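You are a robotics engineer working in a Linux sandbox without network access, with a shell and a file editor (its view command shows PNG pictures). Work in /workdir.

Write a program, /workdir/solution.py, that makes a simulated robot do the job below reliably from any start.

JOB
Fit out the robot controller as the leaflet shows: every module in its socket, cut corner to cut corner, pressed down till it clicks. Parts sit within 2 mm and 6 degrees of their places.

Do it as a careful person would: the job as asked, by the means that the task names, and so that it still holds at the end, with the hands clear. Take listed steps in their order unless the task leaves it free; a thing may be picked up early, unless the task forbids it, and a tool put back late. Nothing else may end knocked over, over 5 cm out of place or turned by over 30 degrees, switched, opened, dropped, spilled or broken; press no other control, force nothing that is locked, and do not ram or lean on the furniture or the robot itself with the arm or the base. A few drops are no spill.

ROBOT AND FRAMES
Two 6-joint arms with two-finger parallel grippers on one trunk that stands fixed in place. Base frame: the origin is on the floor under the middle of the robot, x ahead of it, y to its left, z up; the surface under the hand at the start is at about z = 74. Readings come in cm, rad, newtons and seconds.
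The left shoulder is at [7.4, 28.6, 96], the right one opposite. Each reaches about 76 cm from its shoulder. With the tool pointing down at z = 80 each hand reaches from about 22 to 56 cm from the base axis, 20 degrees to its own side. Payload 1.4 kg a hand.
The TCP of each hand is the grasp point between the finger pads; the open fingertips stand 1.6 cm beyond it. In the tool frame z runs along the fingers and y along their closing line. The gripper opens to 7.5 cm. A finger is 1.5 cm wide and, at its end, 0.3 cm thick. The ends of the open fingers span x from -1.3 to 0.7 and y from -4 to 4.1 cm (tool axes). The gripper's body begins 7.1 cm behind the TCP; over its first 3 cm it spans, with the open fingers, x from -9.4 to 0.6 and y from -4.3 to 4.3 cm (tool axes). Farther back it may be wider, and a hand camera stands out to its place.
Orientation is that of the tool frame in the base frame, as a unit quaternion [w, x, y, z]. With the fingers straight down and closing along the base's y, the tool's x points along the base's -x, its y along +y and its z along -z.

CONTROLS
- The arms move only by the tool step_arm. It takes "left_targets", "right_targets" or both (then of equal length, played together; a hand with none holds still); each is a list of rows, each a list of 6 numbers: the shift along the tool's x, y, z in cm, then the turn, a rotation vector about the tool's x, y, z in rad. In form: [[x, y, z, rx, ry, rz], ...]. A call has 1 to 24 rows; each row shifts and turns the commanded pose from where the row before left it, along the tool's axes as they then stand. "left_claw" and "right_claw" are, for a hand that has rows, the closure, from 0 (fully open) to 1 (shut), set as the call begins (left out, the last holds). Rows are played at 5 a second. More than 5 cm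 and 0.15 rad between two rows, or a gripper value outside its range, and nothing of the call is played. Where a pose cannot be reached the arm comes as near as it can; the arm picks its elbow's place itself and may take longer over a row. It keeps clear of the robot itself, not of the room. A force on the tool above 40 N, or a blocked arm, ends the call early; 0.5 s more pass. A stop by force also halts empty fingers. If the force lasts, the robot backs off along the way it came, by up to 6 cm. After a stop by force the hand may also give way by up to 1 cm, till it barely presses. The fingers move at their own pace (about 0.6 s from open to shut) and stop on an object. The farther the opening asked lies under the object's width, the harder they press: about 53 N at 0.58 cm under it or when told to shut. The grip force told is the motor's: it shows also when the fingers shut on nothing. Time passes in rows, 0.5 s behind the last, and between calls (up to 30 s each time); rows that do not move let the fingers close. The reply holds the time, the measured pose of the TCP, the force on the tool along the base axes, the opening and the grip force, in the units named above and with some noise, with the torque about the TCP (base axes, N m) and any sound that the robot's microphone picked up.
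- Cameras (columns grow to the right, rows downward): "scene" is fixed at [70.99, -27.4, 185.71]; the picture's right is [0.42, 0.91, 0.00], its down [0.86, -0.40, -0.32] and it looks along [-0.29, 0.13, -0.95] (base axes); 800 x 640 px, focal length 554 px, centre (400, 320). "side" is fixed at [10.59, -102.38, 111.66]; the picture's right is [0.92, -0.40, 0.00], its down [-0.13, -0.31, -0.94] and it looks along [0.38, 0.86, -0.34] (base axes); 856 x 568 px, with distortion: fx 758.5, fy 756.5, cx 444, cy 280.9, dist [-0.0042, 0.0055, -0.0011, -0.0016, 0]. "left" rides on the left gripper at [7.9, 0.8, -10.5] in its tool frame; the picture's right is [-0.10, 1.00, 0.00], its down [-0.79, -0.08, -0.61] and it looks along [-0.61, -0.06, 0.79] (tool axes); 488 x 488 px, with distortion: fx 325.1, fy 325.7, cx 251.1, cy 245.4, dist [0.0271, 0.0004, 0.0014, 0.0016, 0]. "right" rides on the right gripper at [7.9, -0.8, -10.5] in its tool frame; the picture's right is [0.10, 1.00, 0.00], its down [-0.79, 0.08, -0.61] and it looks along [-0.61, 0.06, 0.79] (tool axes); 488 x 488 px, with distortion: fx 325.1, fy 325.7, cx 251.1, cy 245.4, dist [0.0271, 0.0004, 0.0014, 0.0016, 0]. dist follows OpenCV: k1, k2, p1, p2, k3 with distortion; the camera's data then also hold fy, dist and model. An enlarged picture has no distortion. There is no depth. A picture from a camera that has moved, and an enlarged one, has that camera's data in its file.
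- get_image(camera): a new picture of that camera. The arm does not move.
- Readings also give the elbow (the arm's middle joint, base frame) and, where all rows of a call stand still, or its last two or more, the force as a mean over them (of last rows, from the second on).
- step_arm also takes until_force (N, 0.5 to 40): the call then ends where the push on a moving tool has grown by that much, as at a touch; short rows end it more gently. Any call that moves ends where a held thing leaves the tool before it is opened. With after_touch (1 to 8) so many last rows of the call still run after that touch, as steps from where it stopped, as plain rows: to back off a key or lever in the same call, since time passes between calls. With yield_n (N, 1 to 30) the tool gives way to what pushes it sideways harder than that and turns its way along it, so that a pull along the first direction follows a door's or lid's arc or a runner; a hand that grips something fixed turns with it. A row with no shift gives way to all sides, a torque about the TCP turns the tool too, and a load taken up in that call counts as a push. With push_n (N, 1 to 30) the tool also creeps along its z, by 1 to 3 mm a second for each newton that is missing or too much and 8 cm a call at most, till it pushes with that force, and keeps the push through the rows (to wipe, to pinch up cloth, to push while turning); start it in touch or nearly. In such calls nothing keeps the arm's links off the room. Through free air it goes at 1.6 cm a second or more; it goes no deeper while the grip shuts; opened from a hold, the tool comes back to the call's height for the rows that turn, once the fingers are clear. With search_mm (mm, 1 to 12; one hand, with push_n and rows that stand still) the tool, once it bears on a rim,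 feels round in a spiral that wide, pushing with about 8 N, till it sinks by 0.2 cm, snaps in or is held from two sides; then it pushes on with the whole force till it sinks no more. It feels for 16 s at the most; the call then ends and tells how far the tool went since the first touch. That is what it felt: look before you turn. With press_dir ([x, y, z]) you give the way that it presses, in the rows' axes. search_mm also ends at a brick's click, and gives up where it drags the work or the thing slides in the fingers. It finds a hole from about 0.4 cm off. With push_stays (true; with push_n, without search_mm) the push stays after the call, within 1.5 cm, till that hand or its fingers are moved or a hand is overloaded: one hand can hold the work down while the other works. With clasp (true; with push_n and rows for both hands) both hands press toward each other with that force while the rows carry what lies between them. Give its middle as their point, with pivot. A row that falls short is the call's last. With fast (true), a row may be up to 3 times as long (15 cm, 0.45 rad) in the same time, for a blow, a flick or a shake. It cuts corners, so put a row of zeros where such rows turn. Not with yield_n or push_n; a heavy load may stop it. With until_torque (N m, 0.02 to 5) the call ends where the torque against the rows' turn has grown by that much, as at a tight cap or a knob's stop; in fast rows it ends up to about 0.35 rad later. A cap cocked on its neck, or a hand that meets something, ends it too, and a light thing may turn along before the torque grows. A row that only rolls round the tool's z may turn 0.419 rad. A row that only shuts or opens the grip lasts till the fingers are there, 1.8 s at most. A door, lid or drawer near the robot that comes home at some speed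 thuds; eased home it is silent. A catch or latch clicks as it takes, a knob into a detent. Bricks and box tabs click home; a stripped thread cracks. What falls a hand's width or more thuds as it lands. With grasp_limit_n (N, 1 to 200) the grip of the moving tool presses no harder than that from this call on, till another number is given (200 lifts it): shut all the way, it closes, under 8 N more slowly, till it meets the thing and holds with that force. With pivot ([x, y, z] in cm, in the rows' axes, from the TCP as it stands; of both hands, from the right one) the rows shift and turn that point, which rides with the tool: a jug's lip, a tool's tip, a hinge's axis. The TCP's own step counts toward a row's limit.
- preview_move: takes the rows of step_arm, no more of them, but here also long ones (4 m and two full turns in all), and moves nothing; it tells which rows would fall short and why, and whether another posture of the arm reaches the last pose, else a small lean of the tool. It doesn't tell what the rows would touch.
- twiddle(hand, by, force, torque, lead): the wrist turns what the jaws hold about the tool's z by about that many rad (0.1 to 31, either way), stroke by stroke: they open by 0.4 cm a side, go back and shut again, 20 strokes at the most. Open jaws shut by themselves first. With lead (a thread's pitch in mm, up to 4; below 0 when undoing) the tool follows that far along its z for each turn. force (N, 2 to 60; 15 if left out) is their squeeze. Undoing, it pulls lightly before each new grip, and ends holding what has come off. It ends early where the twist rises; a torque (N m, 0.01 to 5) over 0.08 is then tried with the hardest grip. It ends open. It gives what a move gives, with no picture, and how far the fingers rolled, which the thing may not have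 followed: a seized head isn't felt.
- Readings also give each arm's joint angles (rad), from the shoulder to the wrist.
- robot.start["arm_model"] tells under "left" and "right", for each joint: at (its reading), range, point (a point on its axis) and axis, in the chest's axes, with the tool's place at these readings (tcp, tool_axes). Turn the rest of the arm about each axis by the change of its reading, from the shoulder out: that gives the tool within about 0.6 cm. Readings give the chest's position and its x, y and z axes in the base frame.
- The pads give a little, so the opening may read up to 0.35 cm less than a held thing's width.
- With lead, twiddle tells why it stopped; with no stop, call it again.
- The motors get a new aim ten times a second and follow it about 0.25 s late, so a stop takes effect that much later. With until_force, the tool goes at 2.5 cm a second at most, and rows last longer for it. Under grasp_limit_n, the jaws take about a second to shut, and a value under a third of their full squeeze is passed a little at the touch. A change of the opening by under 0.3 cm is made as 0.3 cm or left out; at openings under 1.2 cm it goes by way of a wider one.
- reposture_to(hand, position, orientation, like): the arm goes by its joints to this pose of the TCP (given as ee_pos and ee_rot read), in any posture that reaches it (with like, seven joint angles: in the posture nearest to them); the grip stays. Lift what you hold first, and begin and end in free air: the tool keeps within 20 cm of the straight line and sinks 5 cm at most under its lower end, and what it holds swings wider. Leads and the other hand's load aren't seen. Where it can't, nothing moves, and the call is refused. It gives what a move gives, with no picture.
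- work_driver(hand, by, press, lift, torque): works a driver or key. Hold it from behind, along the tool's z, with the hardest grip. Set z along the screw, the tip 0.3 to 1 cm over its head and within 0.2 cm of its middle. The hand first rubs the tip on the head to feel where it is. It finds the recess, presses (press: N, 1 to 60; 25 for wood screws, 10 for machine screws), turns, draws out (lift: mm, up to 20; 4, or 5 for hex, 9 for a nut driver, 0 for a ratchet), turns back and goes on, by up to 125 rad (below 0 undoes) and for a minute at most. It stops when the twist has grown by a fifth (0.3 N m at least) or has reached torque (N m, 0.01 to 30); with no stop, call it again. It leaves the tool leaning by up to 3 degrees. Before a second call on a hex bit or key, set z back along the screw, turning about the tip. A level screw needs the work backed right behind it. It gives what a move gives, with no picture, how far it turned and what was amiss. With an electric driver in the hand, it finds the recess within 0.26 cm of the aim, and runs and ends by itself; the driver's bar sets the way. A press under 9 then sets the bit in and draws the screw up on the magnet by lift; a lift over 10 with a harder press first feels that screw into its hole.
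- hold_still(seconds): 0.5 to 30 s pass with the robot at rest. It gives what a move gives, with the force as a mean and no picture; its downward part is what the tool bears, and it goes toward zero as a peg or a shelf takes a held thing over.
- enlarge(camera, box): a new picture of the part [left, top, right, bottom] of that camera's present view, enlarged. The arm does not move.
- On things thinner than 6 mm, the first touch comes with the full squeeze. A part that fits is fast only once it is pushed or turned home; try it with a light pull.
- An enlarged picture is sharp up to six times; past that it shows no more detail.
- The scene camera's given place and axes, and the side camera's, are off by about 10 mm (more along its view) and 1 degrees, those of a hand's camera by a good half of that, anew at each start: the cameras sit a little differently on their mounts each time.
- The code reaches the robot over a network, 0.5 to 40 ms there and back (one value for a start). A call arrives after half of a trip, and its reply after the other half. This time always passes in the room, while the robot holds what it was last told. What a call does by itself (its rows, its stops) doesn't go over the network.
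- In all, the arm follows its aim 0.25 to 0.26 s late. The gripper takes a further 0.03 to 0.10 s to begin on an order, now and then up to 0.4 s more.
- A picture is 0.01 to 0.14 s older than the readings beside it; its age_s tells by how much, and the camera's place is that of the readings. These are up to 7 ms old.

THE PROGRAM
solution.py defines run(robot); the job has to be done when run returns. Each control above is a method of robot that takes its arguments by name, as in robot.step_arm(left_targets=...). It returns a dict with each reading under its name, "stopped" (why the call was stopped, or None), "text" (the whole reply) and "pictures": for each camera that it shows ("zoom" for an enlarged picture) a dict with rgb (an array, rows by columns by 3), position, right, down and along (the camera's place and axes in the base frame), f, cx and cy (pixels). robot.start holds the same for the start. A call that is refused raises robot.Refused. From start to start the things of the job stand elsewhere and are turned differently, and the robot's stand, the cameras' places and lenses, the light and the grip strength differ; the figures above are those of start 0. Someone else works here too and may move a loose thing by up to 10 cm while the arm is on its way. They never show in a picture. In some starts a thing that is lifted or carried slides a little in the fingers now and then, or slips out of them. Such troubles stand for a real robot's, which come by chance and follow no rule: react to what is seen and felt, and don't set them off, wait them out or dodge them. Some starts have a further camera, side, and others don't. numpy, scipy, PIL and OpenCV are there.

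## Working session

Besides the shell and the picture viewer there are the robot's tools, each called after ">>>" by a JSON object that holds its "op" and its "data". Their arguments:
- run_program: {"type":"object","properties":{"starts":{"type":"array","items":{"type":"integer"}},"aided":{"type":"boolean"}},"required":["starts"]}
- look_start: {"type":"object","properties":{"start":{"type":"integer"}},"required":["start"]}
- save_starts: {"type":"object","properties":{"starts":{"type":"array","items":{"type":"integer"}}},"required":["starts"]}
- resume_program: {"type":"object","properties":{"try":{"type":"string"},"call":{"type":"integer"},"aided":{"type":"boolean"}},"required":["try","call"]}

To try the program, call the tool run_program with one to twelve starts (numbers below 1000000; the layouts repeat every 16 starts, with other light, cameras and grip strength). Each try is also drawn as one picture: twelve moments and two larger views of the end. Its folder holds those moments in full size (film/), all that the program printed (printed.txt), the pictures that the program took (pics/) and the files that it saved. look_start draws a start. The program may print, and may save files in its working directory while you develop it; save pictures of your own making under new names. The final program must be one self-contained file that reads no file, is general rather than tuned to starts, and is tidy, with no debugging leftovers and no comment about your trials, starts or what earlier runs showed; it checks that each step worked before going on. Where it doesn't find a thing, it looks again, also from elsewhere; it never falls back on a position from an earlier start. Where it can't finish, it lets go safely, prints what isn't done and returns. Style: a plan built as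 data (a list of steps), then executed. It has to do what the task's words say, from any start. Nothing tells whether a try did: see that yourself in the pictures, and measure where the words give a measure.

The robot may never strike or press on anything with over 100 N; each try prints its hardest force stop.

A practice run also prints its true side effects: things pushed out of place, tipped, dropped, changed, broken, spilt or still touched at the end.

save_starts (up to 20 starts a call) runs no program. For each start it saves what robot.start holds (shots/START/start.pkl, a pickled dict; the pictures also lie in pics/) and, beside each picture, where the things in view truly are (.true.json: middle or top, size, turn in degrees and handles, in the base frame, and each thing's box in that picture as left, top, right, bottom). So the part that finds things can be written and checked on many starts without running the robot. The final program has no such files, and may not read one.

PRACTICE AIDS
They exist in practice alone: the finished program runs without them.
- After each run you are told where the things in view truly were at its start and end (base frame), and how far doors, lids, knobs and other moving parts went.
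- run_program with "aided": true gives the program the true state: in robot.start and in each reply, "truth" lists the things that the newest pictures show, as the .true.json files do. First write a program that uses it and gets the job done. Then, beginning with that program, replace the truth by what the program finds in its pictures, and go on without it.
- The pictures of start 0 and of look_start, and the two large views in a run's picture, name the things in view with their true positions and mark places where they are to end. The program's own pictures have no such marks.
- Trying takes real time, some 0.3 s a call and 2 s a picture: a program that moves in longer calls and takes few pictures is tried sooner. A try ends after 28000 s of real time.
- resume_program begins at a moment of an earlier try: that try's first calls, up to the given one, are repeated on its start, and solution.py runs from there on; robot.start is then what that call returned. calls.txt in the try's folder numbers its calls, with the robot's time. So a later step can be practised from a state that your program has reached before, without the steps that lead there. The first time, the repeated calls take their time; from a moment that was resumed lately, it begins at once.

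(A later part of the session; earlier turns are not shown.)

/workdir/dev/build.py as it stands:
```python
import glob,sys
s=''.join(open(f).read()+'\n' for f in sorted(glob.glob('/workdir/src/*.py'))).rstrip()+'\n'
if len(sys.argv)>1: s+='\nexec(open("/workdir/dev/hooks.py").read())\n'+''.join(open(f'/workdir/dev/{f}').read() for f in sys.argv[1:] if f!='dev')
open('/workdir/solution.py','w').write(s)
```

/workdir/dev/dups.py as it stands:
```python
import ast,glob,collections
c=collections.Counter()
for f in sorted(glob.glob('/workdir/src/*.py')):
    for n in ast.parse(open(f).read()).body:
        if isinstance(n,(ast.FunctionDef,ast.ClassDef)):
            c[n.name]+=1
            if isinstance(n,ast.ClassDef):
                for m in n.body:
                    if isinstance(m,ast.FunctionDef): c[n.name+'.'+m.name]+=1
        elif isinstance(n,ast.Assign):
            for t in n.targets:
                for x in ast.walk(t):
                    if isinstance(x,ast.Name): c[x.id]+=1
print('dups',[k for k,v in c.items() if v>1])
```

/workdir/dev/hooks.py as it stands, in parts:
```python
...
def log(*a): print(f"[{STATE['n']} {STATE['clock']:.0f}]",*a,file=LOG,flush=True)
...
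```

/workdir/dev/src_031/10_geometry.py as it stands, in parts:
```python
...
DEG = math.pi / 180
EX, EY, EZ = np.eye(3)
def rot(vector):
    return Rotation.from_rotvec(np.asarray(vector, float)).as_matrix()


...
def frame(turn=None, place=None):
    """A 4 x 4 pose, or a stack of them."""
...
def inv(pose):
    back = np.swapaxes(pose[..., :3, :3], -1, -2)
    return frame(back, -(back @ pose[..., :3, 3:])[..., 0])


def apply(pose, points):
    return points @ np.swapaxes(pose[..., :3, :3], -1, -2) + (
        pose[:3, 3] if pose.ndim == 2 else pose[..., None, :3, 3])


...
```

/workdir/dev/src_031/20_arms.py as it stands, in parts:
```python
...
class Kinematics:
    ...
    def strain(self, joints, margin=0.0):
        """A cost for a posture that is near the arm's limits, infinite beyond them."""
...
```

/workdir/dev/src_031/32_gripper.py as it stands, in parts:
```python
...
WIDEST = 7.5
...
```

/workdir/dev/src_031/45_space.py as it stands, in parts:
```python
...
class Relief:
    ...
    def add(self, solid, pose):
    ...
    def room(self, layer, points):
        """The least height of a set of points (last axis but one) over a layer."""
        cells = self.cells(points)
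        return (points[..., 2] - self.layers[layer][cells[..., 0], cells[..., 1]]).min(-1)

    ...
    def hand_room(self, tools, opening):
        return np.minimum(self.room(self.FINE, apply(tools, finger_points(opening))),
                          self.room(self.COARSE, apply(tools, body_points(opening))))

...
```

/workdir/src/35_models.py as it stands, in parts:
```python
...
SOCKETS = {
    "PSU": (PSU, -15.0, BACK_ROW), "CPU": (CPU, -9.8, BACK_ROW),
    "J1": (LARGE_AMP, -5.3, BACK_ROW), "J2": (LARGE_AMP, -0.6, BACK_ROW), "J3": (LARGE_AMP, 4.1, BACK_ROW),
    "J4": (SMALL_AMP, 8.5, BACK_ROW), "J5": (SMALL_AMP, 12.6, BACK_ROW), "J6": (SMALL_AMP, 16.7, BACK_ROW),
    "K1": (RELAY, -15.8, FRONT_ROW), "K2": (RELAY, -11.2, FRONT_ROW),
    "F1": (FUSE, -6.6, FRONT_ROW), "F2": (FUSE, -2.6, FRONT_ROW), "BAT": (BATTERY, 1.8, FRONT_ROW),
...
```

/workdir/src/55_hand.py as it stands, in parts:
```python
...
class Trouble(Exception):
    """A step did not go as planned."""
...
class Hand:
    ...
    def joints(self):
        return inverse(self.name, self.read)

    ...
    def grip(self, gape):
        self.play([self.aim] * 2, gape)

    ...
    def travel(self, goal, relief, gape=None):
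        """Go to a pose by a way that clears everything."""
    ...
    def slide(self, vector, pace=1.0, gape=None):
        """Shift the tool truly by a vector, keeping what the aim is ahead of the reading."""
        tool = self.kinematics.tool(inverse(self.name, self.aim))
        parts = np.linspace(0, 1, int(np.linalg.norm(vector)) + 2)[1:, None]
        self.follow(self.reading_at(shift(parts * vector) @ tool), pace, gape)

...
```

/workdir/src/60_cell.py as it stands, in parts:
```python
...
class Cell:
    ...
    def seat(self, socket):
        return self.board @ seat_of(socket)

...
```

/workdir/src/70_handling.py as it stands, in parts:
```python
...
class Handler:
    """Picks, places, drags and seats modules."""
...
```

```bash
cd /workdir && cat > dev/t_drop.py <<'E'
_ins=Handler.insert;_rng=np.random.default_rng(os.getpid()+int(time.time()));_did=set()
def insert(h,hand,socket):
    c=h.cell;kind,x,y=SOCKETS[socket]
    if socket not in _did:
        _did.add(socket)
        if _rng.random()<(0.6 if y<0 else 0.15):
            relief=c.relief()
            for n in range(200):
                off=np.array([_rng.normal()*2.5,(3.0 if y<0 else -3)+_rng.normal()*1.2,3.0+n*0.03])
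                pose=c.seat(socket)@frame(rot(_rng.normal(size=3)*(0.3,0.3,0.5)),off);tool=pose@inv(hand.load[1])
                if relief.hand_room(tool,min(hand.opening+2,WIDEST))>0.8 and relief.room(1,apply(pose,kind.skin))>0.3 and np.isfinite(hand.kinematics.strain(hand.kinematics.joints(tool),3*DEG)):
                    hand.travel(tool,relief);log('STRESS drop',socket,off);hand.load=None;hand.grip(min(hand.opening+2,WIDEST));hand.slide(3*EZ)
                    raise Trouble('stress drop')
    return _ins(h,hand,socket)
Handler.insert=insert
E
python dev/dups.py; awk 'length>120' src/*.py; python dev/build.py && timeout 550 python dev/smoke2.py 3 2>&1 | tail -5; python dev/build.py t_drop.py
```

```text
dups []
[0.17 0.   0.05] False
[-0.5  0.   2.8] right
[-0.17 -0.    0.05] False
[0.5 0.  2.8] right
the small amplifier is not seen in J6
```

```bash
cd /workdir && cat dev/smoke2.py | tail -25; cat dev/sum.sh
```

```text
    def enlarge(s,camera,box):
        p=s.pic(camera);l,t,r,b=box;H,W=p['rgb'].shape[:2];assert 0<=l<r<=W and 0<=t<b<=H,box
        k=W/(r-l);p['rgb']=cv2.resize(p['rgb'][t:b,l:r],None,fx=k,fy=k,interpolation=cv2.INTER_CUBIC);p.update(f=p['f']*k,cx=(p['cx']-l)*k,cy=(p['cy']-t)*k,dist=None)
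        return dict(s.reply(),pictures={'zoom':p})
f=Fake(int(sys.argv[1]))
# a scene picture with the arms parked
import json
d=f'/workdir/runs/018_start{sys.argv[1]}/pics';first=sorted(glob.glob(d+'/*scene.png'))[1];print(first)
f.pics['scene']=dict(f.pics['scene'],rgb=np.array(Image.open(first).convert('RGB')))
j=Job(Tap(f));t=time.time();j.survey();print('survey',time.time()-t,[k.name for k in j.cell.missing()])
for h in j.cell.hands.values(): h.kinematics.sightings=[(h.joints,h.tool,np.eye(6))]

c=j.cell
for name in list(SOCKETS)[:8]:
    kind=SOCKETS[name][0];c.parts.remove(next(p for p in c.loose() if p.kind is kind));c.parts.append(Part(kind,c.seat(name),name,home=True))
Cell.sight_seat=lambda s,h,k:s.seat(k)
for name in ('PSU','J3','J6'):
    p=c.occupant(name);t=time.time()
    print(name,[ (h.name,h.tool[:3,3].round(0)) for h in j.inspector.viewers(p)],time.time()-t)
    for lean in ((0.06,0,0),(0,0.06,0),(0,-.06,0)):
        p.stance=p.kind.leaning(np.array(lean));print(p.stance[:3,3],p.upright)
        a=j.planner.filling(name);say(a);print(a.point,a.hand.name);j.do(a)
    try: j.inspector.inspect(p);print(p.stance)
    except Trouble as e: print(e);c.parts.append(p)
j.withdraw()
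#!/bin/bash
# summary of the last N runs
cd /workdir/runs; for d in $(ls -d [0-9]* | tail -${1:-1}); do echo "== $d plans $(grep -c PLAN $d/log.txt) snaps $(grep -c 'heard: snap' $d/log.txt) $(tail -1 $d/printed.txt | cut -c1-100)"; grep -E "TROUBLE|STOPPED|TEXT|Error|survey missing \['|PRESS [^h]|PLAN (drag|tamp)|touch False" $d/log.txt | grep -v "heard: snap$" | grep -v "arm was stopped" | cut -c1-130; done; date
```

>>> {"op": "run_program", "data": {"starts": [140,141,137,120,122,125,127,128,132,134], "aided": true}}

```text
start 140: the program ran to its end; ended at 3262 s after 2396 calls; force stops 1, the hardest at 40 N; side effects: none; picture: runs/032_start140/film.png
truly, at the start (base frame, cm): power supply middle [46.5, 52.6, 76.0], turned -71.0 degrees; processor module middle [55.3, -23.1, 75.0], turned 35.0 degrees; large amplifier middle [33.4, 9.0, 75.3], turned 58.0 degrees; small amplifier middle [36.7, -2.1, 75.0], turned -6.0 degrees; large amplifier middle [61.5, 35.6, 75.3], turned -154.0 degrees; small amplifier middle [37.9, -20.7, 75.0], turned 28.0 degrees; large amplifier middle [57.2, 49.3, 75.3], turned 168.0 degrees; small amplifier middle [76.5, -32.1, 75.0], turned 56.0 degrees; safety relay middle [65.5, 51.8, 75.1], turned -135.0 degrees; fuse carrier middle [52.7, 30.6, 74.7], turned 29.0 degrees; safety relay middle [26.4, 33.7, 75.1], turned -54.0 degrees; fuse carrier middle [44.5, 28.6, 74.7], turned -151.0 degrees; backup battery middle [47.7, -48.1, 75.2], turned 50.0 degrees; green terminal block middle [54.9, -36.3, 74.9], turned -102.0 degrees; red terminal block middle [59.3, -31.6, 74.9], turned 170.0 degrees; grey terminal block middle [41.7, -30.1, 74.9], turned -119.0 degrees
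truly, at the end (base frame, cm): power supply middle [59.1, 20.0, 78.4], turned -90.0 degrees; processor module middle [59.1, 14.8, 78.4], turned -90.0 degrees; large amplifier middle [59.1, 10.3, 78.8], turned -90.0 degrees; small amplifier middle [59.1, -11.7, 78.0], turned -90.0 degrees; large amplifier middle [59.1, 0.9, 78.7], turned -90.0 degrees; small amplifier middle [59.1, -3.5, 78.1], turned -90.0 degrees; large amplifier middle [59.1, 5.6, 78.7], turned -90.0 degrees; small amplifier middle [59.1, -7.6, 78.0], turned -90.0 degrees; safety relay middle [50.3, 16.2, 77.3], turned -90.0 degrees; fuse carrier middle [50.3, 7.6, 76.8], turned -90.0 degrees; safety relay middle [50.3, 20.8, 77.3], turned -91.0 degrees; fuse carrier middle [50.3, 11.6, 76.8], turned -90.0 degrees; backup battery middle [50.3, 3.2, 77.2], turned -90.0 degrees; green terminal block middle [50.3, -1.6, 76.8], turned -90.0 degrees; red terminal block middle [50.3, -6.3, 76.7], turned -90.0 degrees; grey terminal block middle [50.3, -11.0, 76.7], turned -90.0 degrees
J3: stress drop.
K1: stress drop.
K2: the safety relay lies otherwise than planned for.
K2: the safety relay lies otherwise than planned for.
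K2: the safety relay lies otherwise than planned for.
K2: the safety relay lies otherwise than planned for.
K2: the safety relay lies otherwise than planned for.
K2: the safety relay lies otherwise than planned for.
F1: stress drop.
F1: the fuse carrier is not where it was.
F2: stress drop.
X1: stress drop.
X1: the green terminal block lies otherwise than planned for.
X2: stress drop.
X3: stress drop.
Every module has clicked and sits upright.

start 141: the program ran to its end; ended at 3203 s after 2312 calls; force stops 2, the hardest at 40 N; side effects: none; picture: runs/032_start141/film.png
truly, at the start (base frame, cm): power supply middle [71.4, 33.9, 76.0], turned 108.0 degrees; processor module middle [54.6, -56.4, 75.0], turned 129.0 degrees; large amplifier middle [33.4, -16.0, 75.3], turned 92.0 degrees; small amplifier middle [33.2, -45.0, 75.0], turned -120.0 degrees; large amplifier middle [26.3, 20.3, 75.3], turned 107.0 degrees; small amplifier middle [31.8, -27.8, 75.0], turned 62.0 degrees; large amplifier middle [51.7, 23.5, 75.3], turned 49.0 degrees; small amplifier middle [31.2, -56.2, 75.0], turned -34.0 degrees; safety relay middle [39.2, 23.2, 75.1], turned 139.0 degrees; fuse carrier middle [52.3, 35.4, 74.7], turned -48.0 degrees; safety relay middle [64.9, 46.0, 75.1], turned -92.0 degrees; fuse carrier middle [58.5, 14.3, 74.7], turned -79.0 degrees; backup battery middle [59.6, -35.3, 75.2], turned -139.0 degrees; green terminal block middle [48.9, -35.6, 74.9], turned 32.0 degrees; red terminal block middle [58.2, -46.2, 74.9], turned -65.0 degrees; grey terminal block middle [44.3, -60.0, 74.9], turned 133.0 degrees
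truly, at the end (base frame, cm): power supply middle [54.1, 5.0, 78.4], turned -90.0 degrees; processor module middle [54.1, -0.2, 78.4], turned -90.0 degrees; large amplifier middle [54.1, -4.7, 78.8], turned -90.0 degrees; small amplifier middle [54.1, -22.6, 78.0], turned -90.0 degrees; large amplifier middle [54.1, -14.1, 78.7], turned -90.0 degrees; small amplifier middle [54.1, -26.7, 78.0], turned -90.0 degrees; large amplifier middle [54.1, -9.4, 78.7], turned -90.0 degrees; small amplifier middle [54.1, -18.5, 78.0], turned -90.0 degrees; safety relay middle [45.3, 5.8, 77.3], turned -90.0 degrees; fuse carrier middle [45.3, -3.4, 76.8], turned -90.0 degrees; safety relay middle [45.3, 1.2, 77.3], turned -90.0 degrees; fuse carrier middle [45.3, -7.4, 76.9], turned -90.0 degrees; backup battery middle [45.3, -11.8, 77.2], turned -90.0 degrees; green terminal block middle [45.3, -16.6, 76.7], turned -90.0 degrees; red terminal block middle [45.3, -21.3, 76.7], turned -91.0 degrees; grey terminal block middle [45.3, -26.0, 76.7], turned -91.0 degrees
J2: a module has slipped out of the left hand.
K1: stress drop.
F1: stress drop.
F2: stress drop.
BAT: the backup battery needed a closer look.
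BAT: stress drop.
X3: stress drop.
Every module has clicked and sits upright.

start 137: the program ran to its end; ended at 2707 s after 1778 calls; force stops 1, the hardest at 40 N; side effects: none; picture: runs/032_start137/film.png
truly, at the start (base frame, cm): power supply middle [66.5, 45.3, 76.0], turned -29.0 degrees; processor module middle [34.7, -33.4, 75.0], turned -9.0 degrees; large amplifier middle [61.9, 30.2, 75.3], turned -32.0 degrees; small amplifier middle [59.6, -32.8, 75.0], turned -85.0 degrees; large amplifier middle [48.3, 55.5, 75.3], turned 113.0 degrees; small amplifier middle [49.2, -33.3, 75.0], turned -78.0 degrees; large amplifier middle [33.4, 36.0, 75.3], turned -79.0 degrees; small amplifier middle [31.3, -17.9, 75.0], turned -23.0 degrees; safety relay middle [45.9, 42.1, 75.1], turned 42.0 degrees; fuse carrier middle [45.5, 33.4, 74.7], turned -84.0 degrees; safety relay middle [55.2, 43.9, 75.1], turned 2.0 degrees; fuse carrier middle [31.4, 9.4, 74.7], turned 0.0 degrees; backup battery middle [44.6, -22.5, 75.2], turned -164.0 degrees; green terminal block middle [33.6, -4.4, 74.9], turned -90.0 degrees; red terminal block middle [69.0, -38.4, 74.9], turned 135.0 degrees; grey terminal block middle [46.9, -47.1, 74.9], turned 7.0 degrees
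truly, at the end (base frame, cm): power supply middle [54.1, 20.0, 78.5], turned -90.0 degrees; processor module middle [54.1, 14.8, 78.4], turned -90.0 degrees; large amplifier middle [54.1, 0.9, 78.7], turned -90.0 degrees; small amplifier middle [54.1, -11.7, 78.0], turned -90.0 degrees; large amplifier middle [54.1, 5.6, 78.7], turned -90.0 degrees; small amplifier middle [54.1, -3.5, 78.0], turned -90.0 degrees; large amplifier middle [54.1, 10.3, 78.7], turned -90.0 degrees; small amplifier middle [54.1, -7.6, 78.0], turned -90.0 degrees; safety relay middle [45.3, 16.2, 77.3], turned -90.0 degrees; fuse carrier middle [45.3, 7.6, 76.8], turned -90.0 degrees; safety relay middle [45.3, 20.8, 77.3], turned -90.0 degrees; fuse carrier middle [45.3, 11.6, 76.8], turned -90.0 degrees; backup battery middle [45.3, 3.2, 77.2], turned -90.0 degrees; green terminal block middle [48.6, 0.9, 76.5], turned -180.0 degrees; red terminal block middle [69.0, -38.4, 74.9], turned 135.0 degrees; grey terminal block middle [46.9, -47.1, 74.9], turned 7.0 degrees
J2: stress drop.
K1: stress drop.
F1: the fuse carrier lies otherwise than planned for.
F1: stress drop.
BAT: the backup battery needed a closer look.
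BAT: stress drop.
X1: stress drop.
X1: the green terminal block is out of reach.
X1: the green terminal block is out of reach.
X1: the green terminal block is out of reach.
Stopped: X1 is not filled, since the green terminal block is out of reach.
Not clicked home and seen upright: X1, X2, X3.

start 120: the program ran to its end; ended at 2969 s after 2204 calls; force stops 0; side effects: none; picture: runs/032_start120/film.png
truly, at the start (base frame, cm): power supply middle [68.3, 39.0, 76.0], turned -17.0 degrees; processor module middle [62.9, -29.5, 75.0], turned -119.0 degrees; large amplifier middle [35.2, 9.8, 75.3], turned -113.0 degrees; small amplifier middle [46.5, -26.8, 75.0], turned -75.0 degrees; large amplifier middle [34.0, 47.5, 75.3], turned 146.0 degrees; small amplifier middle [49.5, -46.3, 75.0], turned 23.0 degrees; large amplifier middle [64.2, 23.4, 75.3], turned -16.0 degrees; small amplifier middle [25.3, -23.6, 75.0], turned 21.0 degrees; safety relay middle [45.5, 34.1, 75.1], turned -122.0 degrees; fuse carrier middle [53.6, 43.0, 74.7], turned 102.0 degrees; safety relay middle [51.6, 50.8, 75.1], turned -46.0 degrees; fuse carrier middle [27.2, 23.6, 74.7], turned 161.0 degrees; backup battery middle [29.5, -8.1, 75.2], turned -69.0 degrees; green terminal block middle [37.8, -22.9, 74.9], turned -69.0 degrees; red terminal block middle [66.5, -47.0, 74.9], turned 37.0 degrees; grey terminal block middle [70.2, -38.5, 74.9], turned 62.0 degrees
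truly, at the end (base frame, cm): power supply middle [54.1, 20.0, 78.4], turned -90.0 degrees; processor module middle [54.1, 14.8, 78.4], turned -90.0 degrees; large amplifier middle [54.1, 0.9, 78.7], turned -90.0 degrees; small amplifier middle [54.1, -7.5, 78.0], turned -90.0 degrees; large amplifier middle [54.1, 10.3, 78.7], turned -90.0 degrees; small amplifier middle [54.1, -3.5, 78.0], turned -90.0 degrees; large amplifier middle [54.1, 5.6, 78.7], turned -90.0 degrees; small amplifier middle [54.1, -11.7, 78.0], turned -90.0 degrees; safety relay middle [45.3, 20.8, 77.3], turned -90.0 degrees; fuse carrier middle [45.3, 11.6, 76.8], turned -91.0 degrees; safety relay middle [45.3, 16.2, 77.3], turned -90.0 degrees; fuse carrier middle [45.3, 7.6, 76.8], turned -91.0 degrees; backup battery middle [45.3, 3.2, 77.2], turned -90.0 degrees; green terminal block middle [45.3, -1.6, 76.7], turned -90.0 degrees; red terminal block middle [45.3, -6.3, 76.7], turned -90.0 degrees; grey terminal block middle [45.3, -11.0, 76.7], turned -90.0 degrees
J5: the small amplifier is not where it was.
J5: stress drop.
J5: the right arm does not get to its place.
J5: the right arm does not get to its place.
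J5: a module has slipped out of the right hand.
J5: a module has slipped out of the right hand.
K1: stress drop.
F1: stress drop.
F2: stress drop.
BAT: the backup battery needed a closer look.
X2: stress drop.
X2: a module has slipped out of the right hand.
Every module has clicked and sits upright.

start 122: the program ran to its end; ended at 2730 s after 1991 calls; force stops 0; side effects: none; picture: runs/032_start122/film.png
truly, at the start (base frame, cm): power supply middle [33.8, 9.4, 76.0], turned -87.0 degrees; processor module middle [26.1, -45.7, 75.0], turned 62.0 degrees; large amplifier middle [60.8, 33.9, 75.3], turned -148.0 degrees; small amplifier middle [23.7, -22.2, 75.0], turned -17.0 degrees; large amplifier middle [69.1, 19.3, 75.3], turned -79.0 degrees; small amplifier middle [35.8, -46.7, 75.0], turned 90.0 degrees; large amplifier middle [48.3, 44.1, 75.3], turned 76.0 degrees; small amplifier middle [44.0, -35.5, 76.8], turned -56.0 degrees; safety relay middle [62.5, -6.6, 75.1], turned -9.0 degrees; fuse carrier middle [46.8, 29.8, 74.7], turned -95.0 degrees; safety relay middle [58.3, 22.8, 75.1], turned -63.0 degrees; fuse carrier middle [33.8, 23.2, 74.7], turned -66.0 degrees; backup battery middle [54.9, -39.9, 75.2], turned 43.0 degrees; green terminal block middle [65.9, -38.8, 74.9], turned -26.0 degrees; red terminal block middle [57.6, -46.1, 74.9], turned -79.0 degrees; grey terminal block middle [51.5, -52.3, 74.9], turned -139.0 degrees
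truly, at the end (base frame, cm): power supply middle [54.1, 10.0, 78.4], turned -90.0 degrees; processor module middle [54.1, 4.9, 78.4], turned -90.0 degrees; large amplifier middle [54.1, -9.1, 78.7], turned -90.0 degrees; small amplifier middle [54.1, -21.7, 78.0], turned -90.0 degrees; large amplifier middle [54.1, 0.3, 78.7], turned -90.0 degrees; small amplifier middle [54.1, -17.6, 78.0], turned -91.0 degrees; large amplifier middle [54.1, -4.4, 78.7], turned -90.0 degrees; small amplifier middle [54.1, -13.5, 78.0], turned -90.0 degrees; safety relay middle [45.3, 10.8, 77.3], turned -90.0 degrees; fuse carrier middle [45.3, -2.4, 76.8], turned -90.0 degrees; safety relay middle [45.3, 6.2, 77.3], turned -90.0 degrees; fuse carrier middle [45.3, 1.6, 76.9], turned -90.0 degrees; backup battery middle [45.3, -6.8, 77.3], turned -90.0 degrees; green terminal block middle [45.3, -11.6, 76.7], turned -90.0 degrees; red terminal block middle [45.3, -16.3, 76.7], turned -90.0 degrees; grey terminal block middle [45.3, -21.0, 76.7], turned -90.0 degrees
PSU: the left arm was stopped on its way.
J1: a module has slipped out of the right hand.
J2: stress drop.
J6: a module has slipped out of the right hand.
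X1: stress drop.
X2: stress drop.
X3: stress drop.
Every module has clicked and sits upright.

start 125: the program ran to its end; ended at 3182 s after 2307 calls; force stops 0; side effects: none; picture: runs/032_start125/film.png
truly, at the start (base frame, cm): power supply middle [71.4, 33.9, 76.0], turned 108.0 degrees; processor module middle [54.6, -56.4, 75.0], turned 129.0 degrees; large amplifier middle [33.4, -16.0, 75.3], turned 92.0 degrees; small amplifier middle [33.2, -45.0, 75.0], turned -120.0 degrees; large amplifier middle [26.3, 20.3, 75.3], turned 107.0 degrees; small amplifier middle [31.8, -27.8, 75.0], turned 62.0 degrees; large amplifier middle [51.7, 23.5, 75.3], turned 49.0 degrees; small amplifier middle [31.2, -56.2, 75.0], turned -34.0 degrees; safety relay middle [39.2, 23.2, 75.1], turned 139.0 degrees; fuse carrier middle [52.3, 35.4, 74.7], turned -48.0 degrees; safety relay middle [64.9, 46.0, 75.1], turned -92.0 degrees; fuse carrier middle [58.5, 14.3, 74.7], turned -79.0 degrees; backup battery middle [59.6, -35.3, 75.2], turned -139.0 degrees; green terminal block middle [48.9, -35.6, 74.9], turned 32.0 degrees; red terminal block middle [58.2, -46.2, 74.9], turned -65.0 degrees; grey terminal block middle [44.3, -60.0, 74.9], turned 133.0 degrees
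truly, at the end (base frame, cm): power supply middle [54.1, 5.0, 78.4], turned -90.0 degrees; processor module middle [54.1, -0.1, 78.4], turned -90.0 degrees; large amplifier middle [54.1, -14.1, 78.7], turned -90.0 degrees; small amplifier middle [54.1, -22.6, 78.0], turned -90.0 degrees; large amplifier middle [54.1, -9.4, 78.7], turned -90.0 degrees; small amplifier middle [54.1, -26.7, 78.0], turned -91.0 degrees; large amplifier middle [54.1, -4.7, 78.8], turned -90.0 degrees; small amplifier middle [54.1, -18.5, 78.0], turned -91.0 degrees; safety relay middle [45.3, 1.2, 77.3], turned -90.0 degrees; fuse carrier middle [45.3, -3.4, 76.8], turned -90.0 degrees; safety relay middle [45.3, 5.8, 77.3], turned -90.0 degrees; fuse carrier middle [45.3, -7.4, 76.9], turned -91.0 degrees; backup battery middle [45.3, -11.8, 77.2], turned -90.0 degrees; green terminal block middle [45.3, -16.6, 76.7], turned -90.0 degrees; red terminal block middle [45.3, -21.3, 76.7], turned -90.0 degrees; grey terminal block middle [45.3, -26.0, 76.7], turned -91.0 degrees
PSU: a module has slipped out of the left hand.
J1: the large amplifier is not where it was.
J3: stress drop.
J5: stress drop.
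K1: stress drop.
K2: stress drop.
F2: the fuse carrier lies otherwise than planned for.
BAT: the backup battery needed a closer look.
X2: stress drop.
Every module has clicked and sits upright.

start 127: the program ran to its end; ended at 3606 s after 2611 calls; force stops 0; side effects: none; picture: runs/032_start127/film.png
truly, at the start (base frame, cm): power supply middle [46.5, 37.9, 76.0], turned -5.0 degrees; processor module middle [29.8, -29.4, 75.0], turned -169.0 degrees; large amplifier middle [34.4, 34.6, 75.3], turned 177.0 degrees; small amplifier middle [29.9, 10.0, 75.0], turned -101.0 degrees; large amplifier middle [34.6, 55.6, 75.3], turned 164.0 degrees; small amplifier middle [32.3, -6.1, 75.0], turned 100.0 degrees; large amplifier middle [51.3, 51.6, 75.3], turned -27.0 degrees; small amplifier middle [54.4, -21.9, 75.0], turned -163.0 degrees; safety relay middle [59.4, 60.8, 75.1], turned 76.0 degrees; fuse carrier middle [63.5, 40.0, 74.7], turned -174.0 degrees; safety relay middle [37.3, 3.2, 75.1], turned 179.0 degrees; fuse carrier middle [66.0, 33.8, 74.7], turned 135.0 degrees; backup battery middle [45.8, -26.0, 75.2], turned -18.0 degrees; green terminal block middle [46.4, -34.8, 74.9], turned 101.0 degrees; red terminal block middle [43.1, -17.1, 74.9], turned 124.0 degrees; grey terminal block middle [60.6, -32.5, 74.9], turned -56.0 degrees
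truly, at the end (base frame, cm): power supply middle [54.1, 25.0, 78.4], turned -90.0 degrees; processor module middle [54.1, 19.8, 78.4], turned -90.0 degrees; large amplifier middle [54.1, 15.3, 78.7], turned -90.0 degrees; small amplifier middle [54.1, 1.5, 78.0], turned -90.0 degrees; large amplifier middle [54.1, 10.6, 78.7], turned -90.0 degrees; small amplifier middle [54.1, -2.6, 78.0], turned -90.0 degrees; large amplifier middle [54.1, 5.9, 78.7], turned -90.0 degrees; small amplifier middle [54.1, -6.7, 78.0], turned -90.0 degrees; safety relay middle [45.3, 21.2, 77.3], turned -90.0 degrees; fuse carrier middle [45.3, 16.6, 76.8], turned -90.0 degrees; safety relay middle [45.3, 25.8, 77.3], turned -90.0 degrees; fuse carrier middle [45.3, 12.6, 76.8], turned -90.0 degrees; backup battery middle [45.3, 8.2, 77.2], turned -90.0 degrees; green terminal block middle [45.3, 3.4, 76.7], turned -90.0 degrees; red terminal block middle [45.3, -1.3, 76.7], turned -90.0 degrees; grey terminal block middle [45.3, -6.0, 76.7], turned -89.0 degrees
CPU: the processor module is not where it was.
J1: a module has slipped out of the left hand.
K2: stress drop.
K2: a module has slipped out of the left hand.
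F1: a module has slipped out of the left hand.
F2: a module has slipped out of the left hand.
BAT: the backup battery needed a closer look.
BAT: stress drop.
X1: stress drop.
X3: stress drop.
X3: a module has slipped out of the right hand.
Every module has clicked and sits upright.

start 128: the program ran to its end; ended at 3505 s after 2514 calls; force stops 1, the hardest at 40 N; side effects: none; picture: runs/032_start128/film.png
truly, at the start (base frame, cm): power supply middle [54.7, 38.9, 76.0], turned -101.0 degrees; processor module middle [48.0, -38.0, 75.0], turned 89.0 degrees; large amplifier middle [27.6, -0.2, 75.3], turned -147.0 degrees; small amplifier middle [38.4, -59.4, 75.0], turned 171.0 degrees; large amplifier middle [64.8, 26.0, 75.3], turned 79.0 degrees; small amplifier middle [58.6, -45.7, 75.0], turned -74.0 degrees; large amplifier middle [35.6, 32.6, 75.3], turned -123.0 degrees; small amplifier middle [33.8, -37.5, 75.0], turned -20.0 degrees; safety relay middle [32.6, 22.2, 75.1], turned -120.0 degrees; fuse carrier middle [58.6, 15.1, 74.7], turned -135.0 degrees; safety relay middle [48.9, 19.1, 75.1], turned -41.0 degrees; fuse carrier middle [44.1, 38.7, 74.7], turned 48.0 degrees; backup battery middle [37.4, -10.8, 75.2], turned -156.0 degrees; green terminal block middle [36.7, -21.3, 74.9], turned 88.0 degrees; red terminal block middle [30.1, -48.5, 74.9], turned 143.0 degrees; grey terminal block middle [45.3, -50.6, 74.9], turned -131.0 degrees
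truly, at the end (base frame, cm): power supply middle [54.1, 5.0, 78.4], turned -90.0 degrees; processor module middle [54.1, -0.2, 78.4], turned -91.0 degrees; large amplifier middle [54.1, -9.4, 78.7], turned -90.0 degrees; small amplifier middle [54.1, -18.5, 78.0], turned -90.0 degrees; large amplifier middle [54.1, -14.1, 78.7], turned -90.0 degrees; small amplifier middle [54.1, -26.7, 78.0], turned -90.0 degrees; large amplifier middle [54.1, -4.7, 78.7], turned -90.0 degrees; small amplifier middle [54.1, -22.6, 78.0], turned -90.0 degrees; safety relay middle [45.3, 1.2, 77.3], turned -90.0 degrees; fuse carrier middle [45.3, -7.4, 76.8], turned -90.0 degrees; safety relay middle [45.3, 5.8, 77.4], turned -90.0 degrees; fuse carrier middle [45.3, -3.4, 76.8], turned -90.0 degrees; backup battery middle [45.3, -11.8, 77.2], turned -90.0 degrees; green terminal block middle [45.3, -16.6, 76.7], turned -89.0 degrees; red terminal block middle [45.3, -21.3, 76.7], turned -90.0 degrees; grey terminal block middle [45.3, -26.0, 76.7], turned -90.0 degrees
PSU: the power supply needed a closer look.
PSU: stress drop.
CPU: stress drop.
J1: a module has slipped out of the right hand.
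J4: the small amplifier is not where it was.
J4: a module has slipped out of the right hand.
J4: the fingers miss the small amplifier.
J6: stress drop.
K1: stress drop.
K2: stress drop.
F1: stress drop.
BAT: the backup battery needed a closer look.
BAT: stress drop.
X2: stress drop.
Every module has clicked and sits upright.

start 132: the program ran to its end; ended at 3650 s after 2546 calls; force stops 0; side effects: none; picture: runs/032_start132/film.png
truly, at the start (base frame, cm): power supply middle [42.1, 29.4, 76.0], turned 146.0 degrees; processor module middle [50.3, -26.2, 75.0], turned -44.0 degrees; large amplifier middle [56.0, 26.8, 77.5], turned -83.0 degrees; small amplifier middle [52.9, -36.2, 75.0], turned 64.0 degrees; large amplifier middle [51.3, 34.8, 75.3], turned 6.0 degrees; small amplifier middle [36.5, -23.1, 75.0], turned 106.0 degrees; large amplifier middle [64.5, 35.8, 75.3], turned -10.0 degrees; small amplifier middle [30.6, -37.4, 75.0], turned -64.0 degrees; safety relay middle [61.1, 58.2, 75.1], turned 77.0 degrees; fuse carrier middle [23.1, 34.2, 74.7], turned 72.0 degrees; safety relay middle [32.0, 36.3, 75.1], turned -156.0 degrees; fuse carrier middle [31.2, 11.6, 74.7], turned 167.0 degrees; backup battery middle [64.3, -31.5, 75.2], turned -111.0 degrees; green terminal block middle [53.8, -44.0, 74.9], turned -108.0 degrees; red terminal block middle [38.8, -10.3, 74.9], turned -135.0 degrees; grey terminal block middle [74.8, -37.3, 74.9], turned -9.0 degrees
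truly, at the end (base frame, cm): power supply middle [54.1, 20.0, 78.4], turned -90.0 degrees; processor module middle [54.1, 14.8, 78.4], turned -90.0 degrees; large amplifier middle [54.1, 10.3, 78.7], turned -90.0 degrees; small amplifier middle [54.1, -3.4, 78.0], turned -90.0 degrees; large amplifier middle [54.1, 5.6, 78.7], turned -90.0 degrees; small amplifier middle [54.1, -7.6, 78.0], turned -90.0 degrees; large amplifier middle [54.1, 0.9, 78.7], turned -90.0 degrees; small amplifier middle [54.1, -11.7, 78.0], turned -90.0 degrees; safety relay middle [45.3, 20.8, 77.3], turned -91.0 degrees; fuse carrier middle [45.3, 7.6, 76.8], turned -90.0 degrees; safety relay middle [45.3, 16.2, 77.3], turned -90.0 degrees; fuse carrier middle [45.3, 11.6, 76.8], turned -89.0 degrees; backup battery middle [45.3, 3.2, 77.2], turned -90.0 degrees; green terminal block middle [45.3, -1.6, 76.8], turned -90.0 degrees; red terminal block middle [45.3, -6.3, 76.7], turned -90.0 degrees; grey terminal block middle [45.3, -11.0, 76.8], turned -90.0 degrees
CPU: stress drop.
J5: a module has slipped out of the right hand.
J5: a module has slipped out of the right hand.
K1: stress drop.
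K2: a module has slipped out of the left hand.
K2: stress drop.
F1: stress drop.
F2: stress drop.
F2: a module has slipped out of the left hand.
BAT: stress drop.
Every module has clicked and sits upright.

start 134: the program ran to its end; ended at 4477 s after 3073 calls; force stops 1, the hardest at 40 N; side effects: none; picture: runs/032_start134/film.png
truly, at the start (base frame, cm): power supply middle [41.3, 36.4, 76.0], turned -21.0 degrees; processor module middle [46.0, -38.4, 75.0], turned -29.0 degrees; large amplifier middle [48.2, 47.6, 75.3], turned -27.0 degrees; small amplifier middle [32.3, -12.4, 75.0], turned -165.0 degrees; large amplifier middle [64.2, 9.0, 75.3], turned -11.0 degrees; small amplifier middle [57.7, -42.3, 75.0], turned 16.0 degrees; large amplifier middle [33.8, 14.1, 75.3], turned -86.0 degrees; small amplifier middle [66.3, -32.2, 75.0], turned 100.0 degrees; safety relay middle [57.5, 30.1, 75.1], turned 160.0 degrees; fuse carrier middle [71.2, 30.6, 74.7], turned -103.0 degrees; safety relay middle [57.3, 40.1, 75.1], turned -89.0 degrees; fuse carrier middle [52.9, 20.7, 74.7], turned -33.0 degrees; backup battery middle [32.6, -35.5, 75.2], turned -51.0 degrees; green terminal block middle [48.2, -47.4, 74.9], turned 31.0 degrees; red terminal block middle [40.3, -50.5, 74.9], turned -84.0 degrees; grey terminal block middle [69.3, -50.2, 74.9], turned -7.0 degrees
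truly, at the end (base frame, cm): power supply middle [54.1, 10.0, 78.4], turned -90.0 degrees; processor module middle [54.1, 4.8, 78.4], turned -90.0 degrees; large amplifier middle [54.1, -4.4, 78.7], turned -90.0 degrees; small amplifier middle [54.1, -21.7, 78.0], turned -90.0 degrees; large amplifier middle [54.1, 0.3, 78.7], turned -90.0 degrees; small amplifier middle [54.1, -17.6, 78.0], turned -90.0 degrees; large amplifier middle [54.1, -9.1, 78.7], turned -90.0 degrees; small amplifier middle [54.1, -13.5, 78.0], turned -90.0 degrees; safety relay middle [45.3, 6.2, 77.3], turned -90.0 degrees; fuse carrier middle [45.3, 1.6, 76.8], turned -90.0 degrees; safety relay middle [45.3, 10.8, 77.3], turned -90.0 degrees; fuse carrier middle [45.3, -2.4, 76.8], turned -90.0 degrees; backup battery middle [45.3, -6.8, 77.2], turned -90.0 degrees; green terminal block middle [45.3, -11.6, 76.7], turned -89.0 degrees; red terminal block middle [45.3, -16.3, 76.7], turned -90.0 degrees; grey terminal block middle [45.3, -21.0, 76.7], turned -90.0 degrees
PSU: the large amplifier lies otherwise than planned for.
PSU: the large amplifier needed a closer look.
PSU: the large amplifier lies otherwise than planned for.
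PSU: stress drop.
PSU: a module has slipped out of the left hand.
CPU: stress drop.
J1: a module has slipped out of the right hand.
J2: a module has slipped out of the left hand.
J5: stress drop.
J5: the fingers do not get around the small amplifier.
J5: a module has slipped out of the right hand.
K1: stress drop.
K2: stress drop.
F2: a module has slipped out of the left hand.
F2: a module has slipped out of the left hand.
BAT: the backup battery needed a closer look.
BAT: stress drop.
X1: stress drop.
X2: stress drop.
X3: a module has slipped out of the right hand.
Every module has clicked and sits upright.
```

```bash
cd /workdir; cp -r src dev/src_032; tail -40 runs/032_start137/log.txt | cut -c1-200; ls runs/032_start137/state | sort -n | tail -4; ls runs/032_start137/dbg | tail -8;  grep "safety relay" runs/032_start140/log.txt | grep -E "PLAN|TROUBLE|FOUND|near" | cut -c1-200 | sed -n 12,60p
```

```text
[1598 2216]   near green terminal block 0.89 191 (34.8,9.0,75.47)+z/0 yaw-119 off [-0.22 -0.16 -0.03] 1.8 0.4s
[1603 2220]   sink [ 0.06 -0.01 -0.04] 0.3 lag 0.09
[1604 2220]   near green terminal block 0.87 191 (34.9,8.9,75.48)+z/0 yaw-119 off [ 0.09 -0.07  0.01] 0.2 0.3s
[1606 2221]   sink [ 0.01  0.02 -0.04] 0.1 lag 0.13
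[1608 2223]   sink [ 0.    0.   -0.02] 0.3 lag 0.17
[1610 2225]   grip 0 1.7 F [ 0.9 -0.1 -0.2] lag 0.11
[1612 2227]   held green terminal block 0.94 106 off [-0.05 -0.    0.01] [-0.24  0.14 -0.03] y -0.0 0.2s
[1613 2230] STRESS drop X1 [1.24 2.31 3.06]
[1614 2231]   grip 3.7 3.71 F [-0.1 -0.7  0.3] lag 0.07
[1615 2233] TROUBLE stress drop
[1622 2240]   spot_board [-0.    0.   -0.02 -0.03 -0.05  0.  ]
[1622 2240] COMB ['green terminal block'] [ 94.79  16.97 218.81]
[1623 2240]   tumbled green terminal block [47.73  3.52 80.1 ] [0.65 0.62 0.61 0.6 ] (45.8,1.1,81.64)+z/25 yaw88 8.6s
[1642 2281]   identify green terminal block 4 100 0.74 (44.2,0.1,75.49)+x/2 yaw90 94.2s
[1649 2321]   spot_board [-0.    0.   -0.02 -0.03 -0.05  0.  ]
[1649 2321] COMB ['green terminal block'] [ 94.79  16.97 218.81]
[1650 2321]   tumbled green terminal block [47.73  3.52 80.1 ] [0.63 0.62 0.62 0.61] (46.8,1.5,84.46)+z/23 yaw90 9.1s
[1669 2360]   identify green terminal block 4 100 0.72 (43.8,0.0,75.13)+x/4 yaw90 88.8s
[1669 2360] FOUND green terminal block (43.8,0.0,75.13)+x/4 yaw90  truth [47.21  2.53 76.5 ] tilt 90 [75.2, 77.9]
[1669 2360] TROUBLE the green terminal block is out of reach
[1676 2397]   spot_board [-0.    0.   -0.02 -0.03 -0.05  0.  ]
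[1676 2397] COMB ['green terminal block'] [ 94.79  16.97 218.81]
[1677 2397]   tumbled green terminal block [47.73  3.52 80.1 ] [0.62 0.62 0.61 0.6 ] (46.8,1.5,84.31)+z/23 yaw90 8.9s
[1696 2438]   identify green terminal block 4 100 0.77 (44.3,-0.0,75.37)+x/2 yaw90 102.1s
[1703 2478]   spot_board [-0.    0.   -0.02 -0.03 -0.05  0.  ]
[1703 2478] COMB ['green terminal block'] [ 94.79  16.97 218.81]
[1704 2478]   tumbled green terminal block [47.73  3.52 80.1 ] [0.64 0.62 0.62 0.6 ] (46.8,1.5,84.41)+z/23 yaw90 9.5s
[1723 2518]   identify green terminal block 4 100 0.72 (44.2,-0.1,75.49)+x/3 yaw90 88.7s
[1723 2518] FOUND green terminal block (44.2,-0.1,74.90)+x/0 yaw90  truth [47.21  2.53 76.5 ] tilt 90 [75.2, 77.9]
[1723 2518] TROUBLE the green terminal block is out of reach
[1730 2555]   spot_board [-0.    0.   -0.02 -0.03 -0.05  0.  ]
[1730 2555] COMB ['green terminal block'] [ 94.79  16.97 218.81]
[1731 2555]   tumbled green terminal block [47.73  3.52 80.1 ] [0.63 0.63 0.61 0.6 ] (46.8,1.5,84.36)+z/23 yaw90 8.5s
[1749 2592]   identify green terminal block 4 100 0.73 (44.0,-0.1,75.18)+x/5 yaw90 84.8s
[1756 2631]   spot_board [-0.    0.   -0.02 -0.03 -0.05  0.  ]
[1756 2631] COMB ['green terminal block'] [ 94.79  16.97 218.81]
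[1757 2631]   tumbled green terminal block [47.73  3.52 80.1 ] [0.63 0.62 0.62 0.62] (46.8,1.5,84.38)+z/23 yaw90 9.1s
[1776 2670]   identify green terminal block 4 100 0.73 (43.9,0.2,75.31)+x/7 yaw-90 97.5s
[1776 2670] FOUND green terminal block (43.9,0.2,75.31)+x/7 yaw-90  truth [47.21  2.53 76.5 ] tilt 90 [75.2, 77.9]
[1776 2670] TROUBLE the green terminal block is out of reach
1615.pkl
1669.pkl
1723.pkl
1776.pkl
1749_identify2.jpg
1749_identify3.jpg
1756_comb.jpg
1757_tumbled.jpg
1776_identify0.jpg
1776_identify1.jpg
1776_identify2.jpg
1776_identify3.jpg
[936 1240]   near safety relay 0.96 182 (41.3,12.0,75.66)-y/0 yaw-120 off [ 0.16  0.22 -0.14] 0.3 0.4s
[937 1240] PLAN right safety relay (41.3,12.0,75.80)-y/0 yaw-120 x40 -> (41.0,3.0,76.10)+z/0 yaw-150 q [ 45.98  39.07 122.39 -34.57  78.5   -6.58]
[943 1260]   near safety relay 0.88 194 (41.3,12.6,75.82)-y/0 yaw-120 off [0.06 0.62 0.02] 0.4 0.4s
[947 1262]   near safety relay 0.91 181 (41.3,12.6,75.83)-y/0 yaw-120 off [ 0.01 -0.04  0.01] 0.4 0.4s
[970 1287]   near safety relay 0.92 161 (41.2,2.8,76.13)+z/0 yaw-150 off [ 0.08 -0.02  0.03] 0.3 0.4s
[971 1287] PLAN left safety relay (41.2,2.8,76.10)+z/0 yaw-150 y0 -> K1 q [  45.26   55.89   69.44   61.69   87.86 -104.13]
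[977 1305]   near safety relay 0.92 180 (41.1,2.9,75.98)+z/0 yaw-151 off [-0.05  0.05 -0.12] 0.7 0.4s
[980 1307]   near safety relay 0.92 180 (41.1,2.9,75.93)+z/1 yaw-151 off [ 0.02  0.03 -0.05] 0.4 0.4s
[1017 1341] PLAN left safety relay (68.0,56.2,75.10)+x/0 yaw-125 z90 -> (41.0,12.0,75.10)+x/0 yaw150 q [-12.3   82.01  32.31  31.61 120.57  31.7 ]
[1021 1352]   near safety relay 0.96 159 (69.1,57.4,74.96)+x/0 yaw-125 off [ 1.09  1.22 -0.14] 0.1 0.3s
[1021 1352] TROUBLE the safety relay lies otherwise than planned for
[1022 1352] PLAN drag left safety relay (69.1,57.4,75.10)+x/0 yaw-125 [-3.86 -1.04  0.  ]
[1027 1362]   near safety relay 0.95 205 (69.4,57.8,74.87)+x/0 yaw-135 off [ 0.31  0.34 -0.23] 10.0 0.4s
[1027 1362] TROUBLE the safety relay lies otherwise than planned for
[1028 1362] PLAN left safety relay (69.4,57.8,75.10)+x/0 yaw-135 z90 -> (41.0,12.0,75.10)+x/0 yaw150 q [-15.13  82.18  32.98  25.67 111.78  21.08]
[1034 1373]   near safety relay 0.94 163 (70.7,58.0,74.96)+x/0 yaw-135 off [ 1.23  0.24 -0.14] 0.4 0.3s
[1034 1373] TROUBLE the safety relay lies otherwise than planned for
[1035 1373] PLAN drag left safety relay (70.7,58.0,75.10)+x/0 yaw-135 [-7.  0.  0.]
[1038 1382]   near safety relay 0.96 189 (69.7,57.6,74.90)+x/0 yaw-135 off [-1.   -0.41 -0.2 ] 0.2 0.4s
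[1038 1382] TROUBLE the safety relay lies otherwise than planned for
[1039 1382] PLAN drag left safety relay (69.7,57.6,75.10)+x/0 yaw-135 [-7.  0.  0.]
[1042 1391]   near safety relay 0.97 189 (69.6,57.8,74.87)+x/0 yaw-135 off [-0.09  0.21 -0.23] 0.4 0.4s
[1079 1449] FOUND safety relay (69.6,57.5,75.10)+x/0 yaw-135  truth [68.86 56.42 75.1 ] tilt 90 [74.0, 76.2]
[1079 1449] PLAN left safety relay (69.6,57.5,75.10)+x/0 yaw-135 z90 -> (41.0,12.0,75.10)+x/0 yaw150 q [-14.87  82.92  31.44  26.53 111.92  21.24]
[1082 1468]   near safety relay 0.95 163 (70.9,58.1,75.08)+x/0 yaw-135 off [ 1.31  0.52 -0.02] 0.2 0.3s
[1082 1468] TROUBLE the safety relay lies otherwise than planned for
[1083 1468] PLAN drag left safety relay (70.9,58.1,75.10)+x/0 yaw-135 [-6.76 -1.81  0.  ]
[1086 1476]   near safety relay 0.94 189 (70.8,58.7,74.91)+x/0 yaw-144 off [-0.14  0.69 -0.19] 9.0 0.4s
[1086 1476] TROUBLE the safety relay lies otherwise than planned for
[1087 1476] PLAN drag left safety relay (70.8,58.7,75.10)+x/0 yaw-144 [-6.06 -3.5   0.  ]
[1091 1489]   near safety relay 0.99 160 (70.8,58.4,74.99)+x/0 yaw-144 off [ 0.06 -0.36 -0.11] 0.4 0.3s
[1130 1552] FOUND safety relay (64.9,55.5,75.10)+x/0 yaw-144  truth [64.16 54.42 75.1 ] tilt 90 [74.0, 76.2]
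[1130 1552] PLAN left safety relay (64.9,55.5,75.10)+x/0 yaw-144 z90 -> (41.0,12.0,75.10)+x/0 yaw150 q [-17.16  71.21  50.18  26.81 100.97  15.34]
[1133 1571]   near safety relay 0.96 175 (65.0,55.7,74.92)+x/0 yaw-144 off [ 0.08  0.21 -0.18] 0.2 0.4s
[1137 1574]   near safety relay 0.98 158 (65.0,55.7,74.77)+x/0 yaw-144 off [ 0.   -0.06 -0.14] 0.2 0.4s
[1160 1598]   near safety relay 0.91 164 (41.5,11.8,75.20)+x/0 yaw150 off [-0.06  0.12  0.1 ] 0.2 0.4s
[1161 1598] PLAN left safety relay (41.5,11.8,75.10)+x/0 yaw150 y55 -> (41.0,12.0,76.10)+z/0 yaw150 q [ 50.05  66.84  66.24  68.43 120.33 -65.48]
[1164 1607]   near safety relay 0.96 163 (41.1,12.0,75.14)+x/1 yaw150 off [-0.41  0.26  0.04] 0.8 0.4s
[1168 1610]   near safety relay 0.96 163 (41.1,12.0,75.12)+x/1 yaw150 off [-0.02 -0.03 -0.02] 0.2 0.4s
[1191 1634]   near safety relay 0.77 192 (41.5,11.7,76.31)+z/0 yaw151 off [ 0.01 -0.03  0.21] 1.0 0.4s
[1192 1634] PLAN left safety relay (41.5,11.7,76.10)+z/0 yaw151 y0 -> K2 q [31.01 57.07 67.66 62.22 87.65  2.8 ]
[1195 1639]   near safety relay 0.86 202 (40.8,12.2,76.01)+z/0 yaw151 off [-0.64  0.48 -0.09] 0.7 0.4s
[1199 1642]   near safety relay 0.9 202 (40.8,12.2,76.00)+z/0 yaw150 off [ 0.01 -0.03 -0.01] 0.1 0.4s
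```

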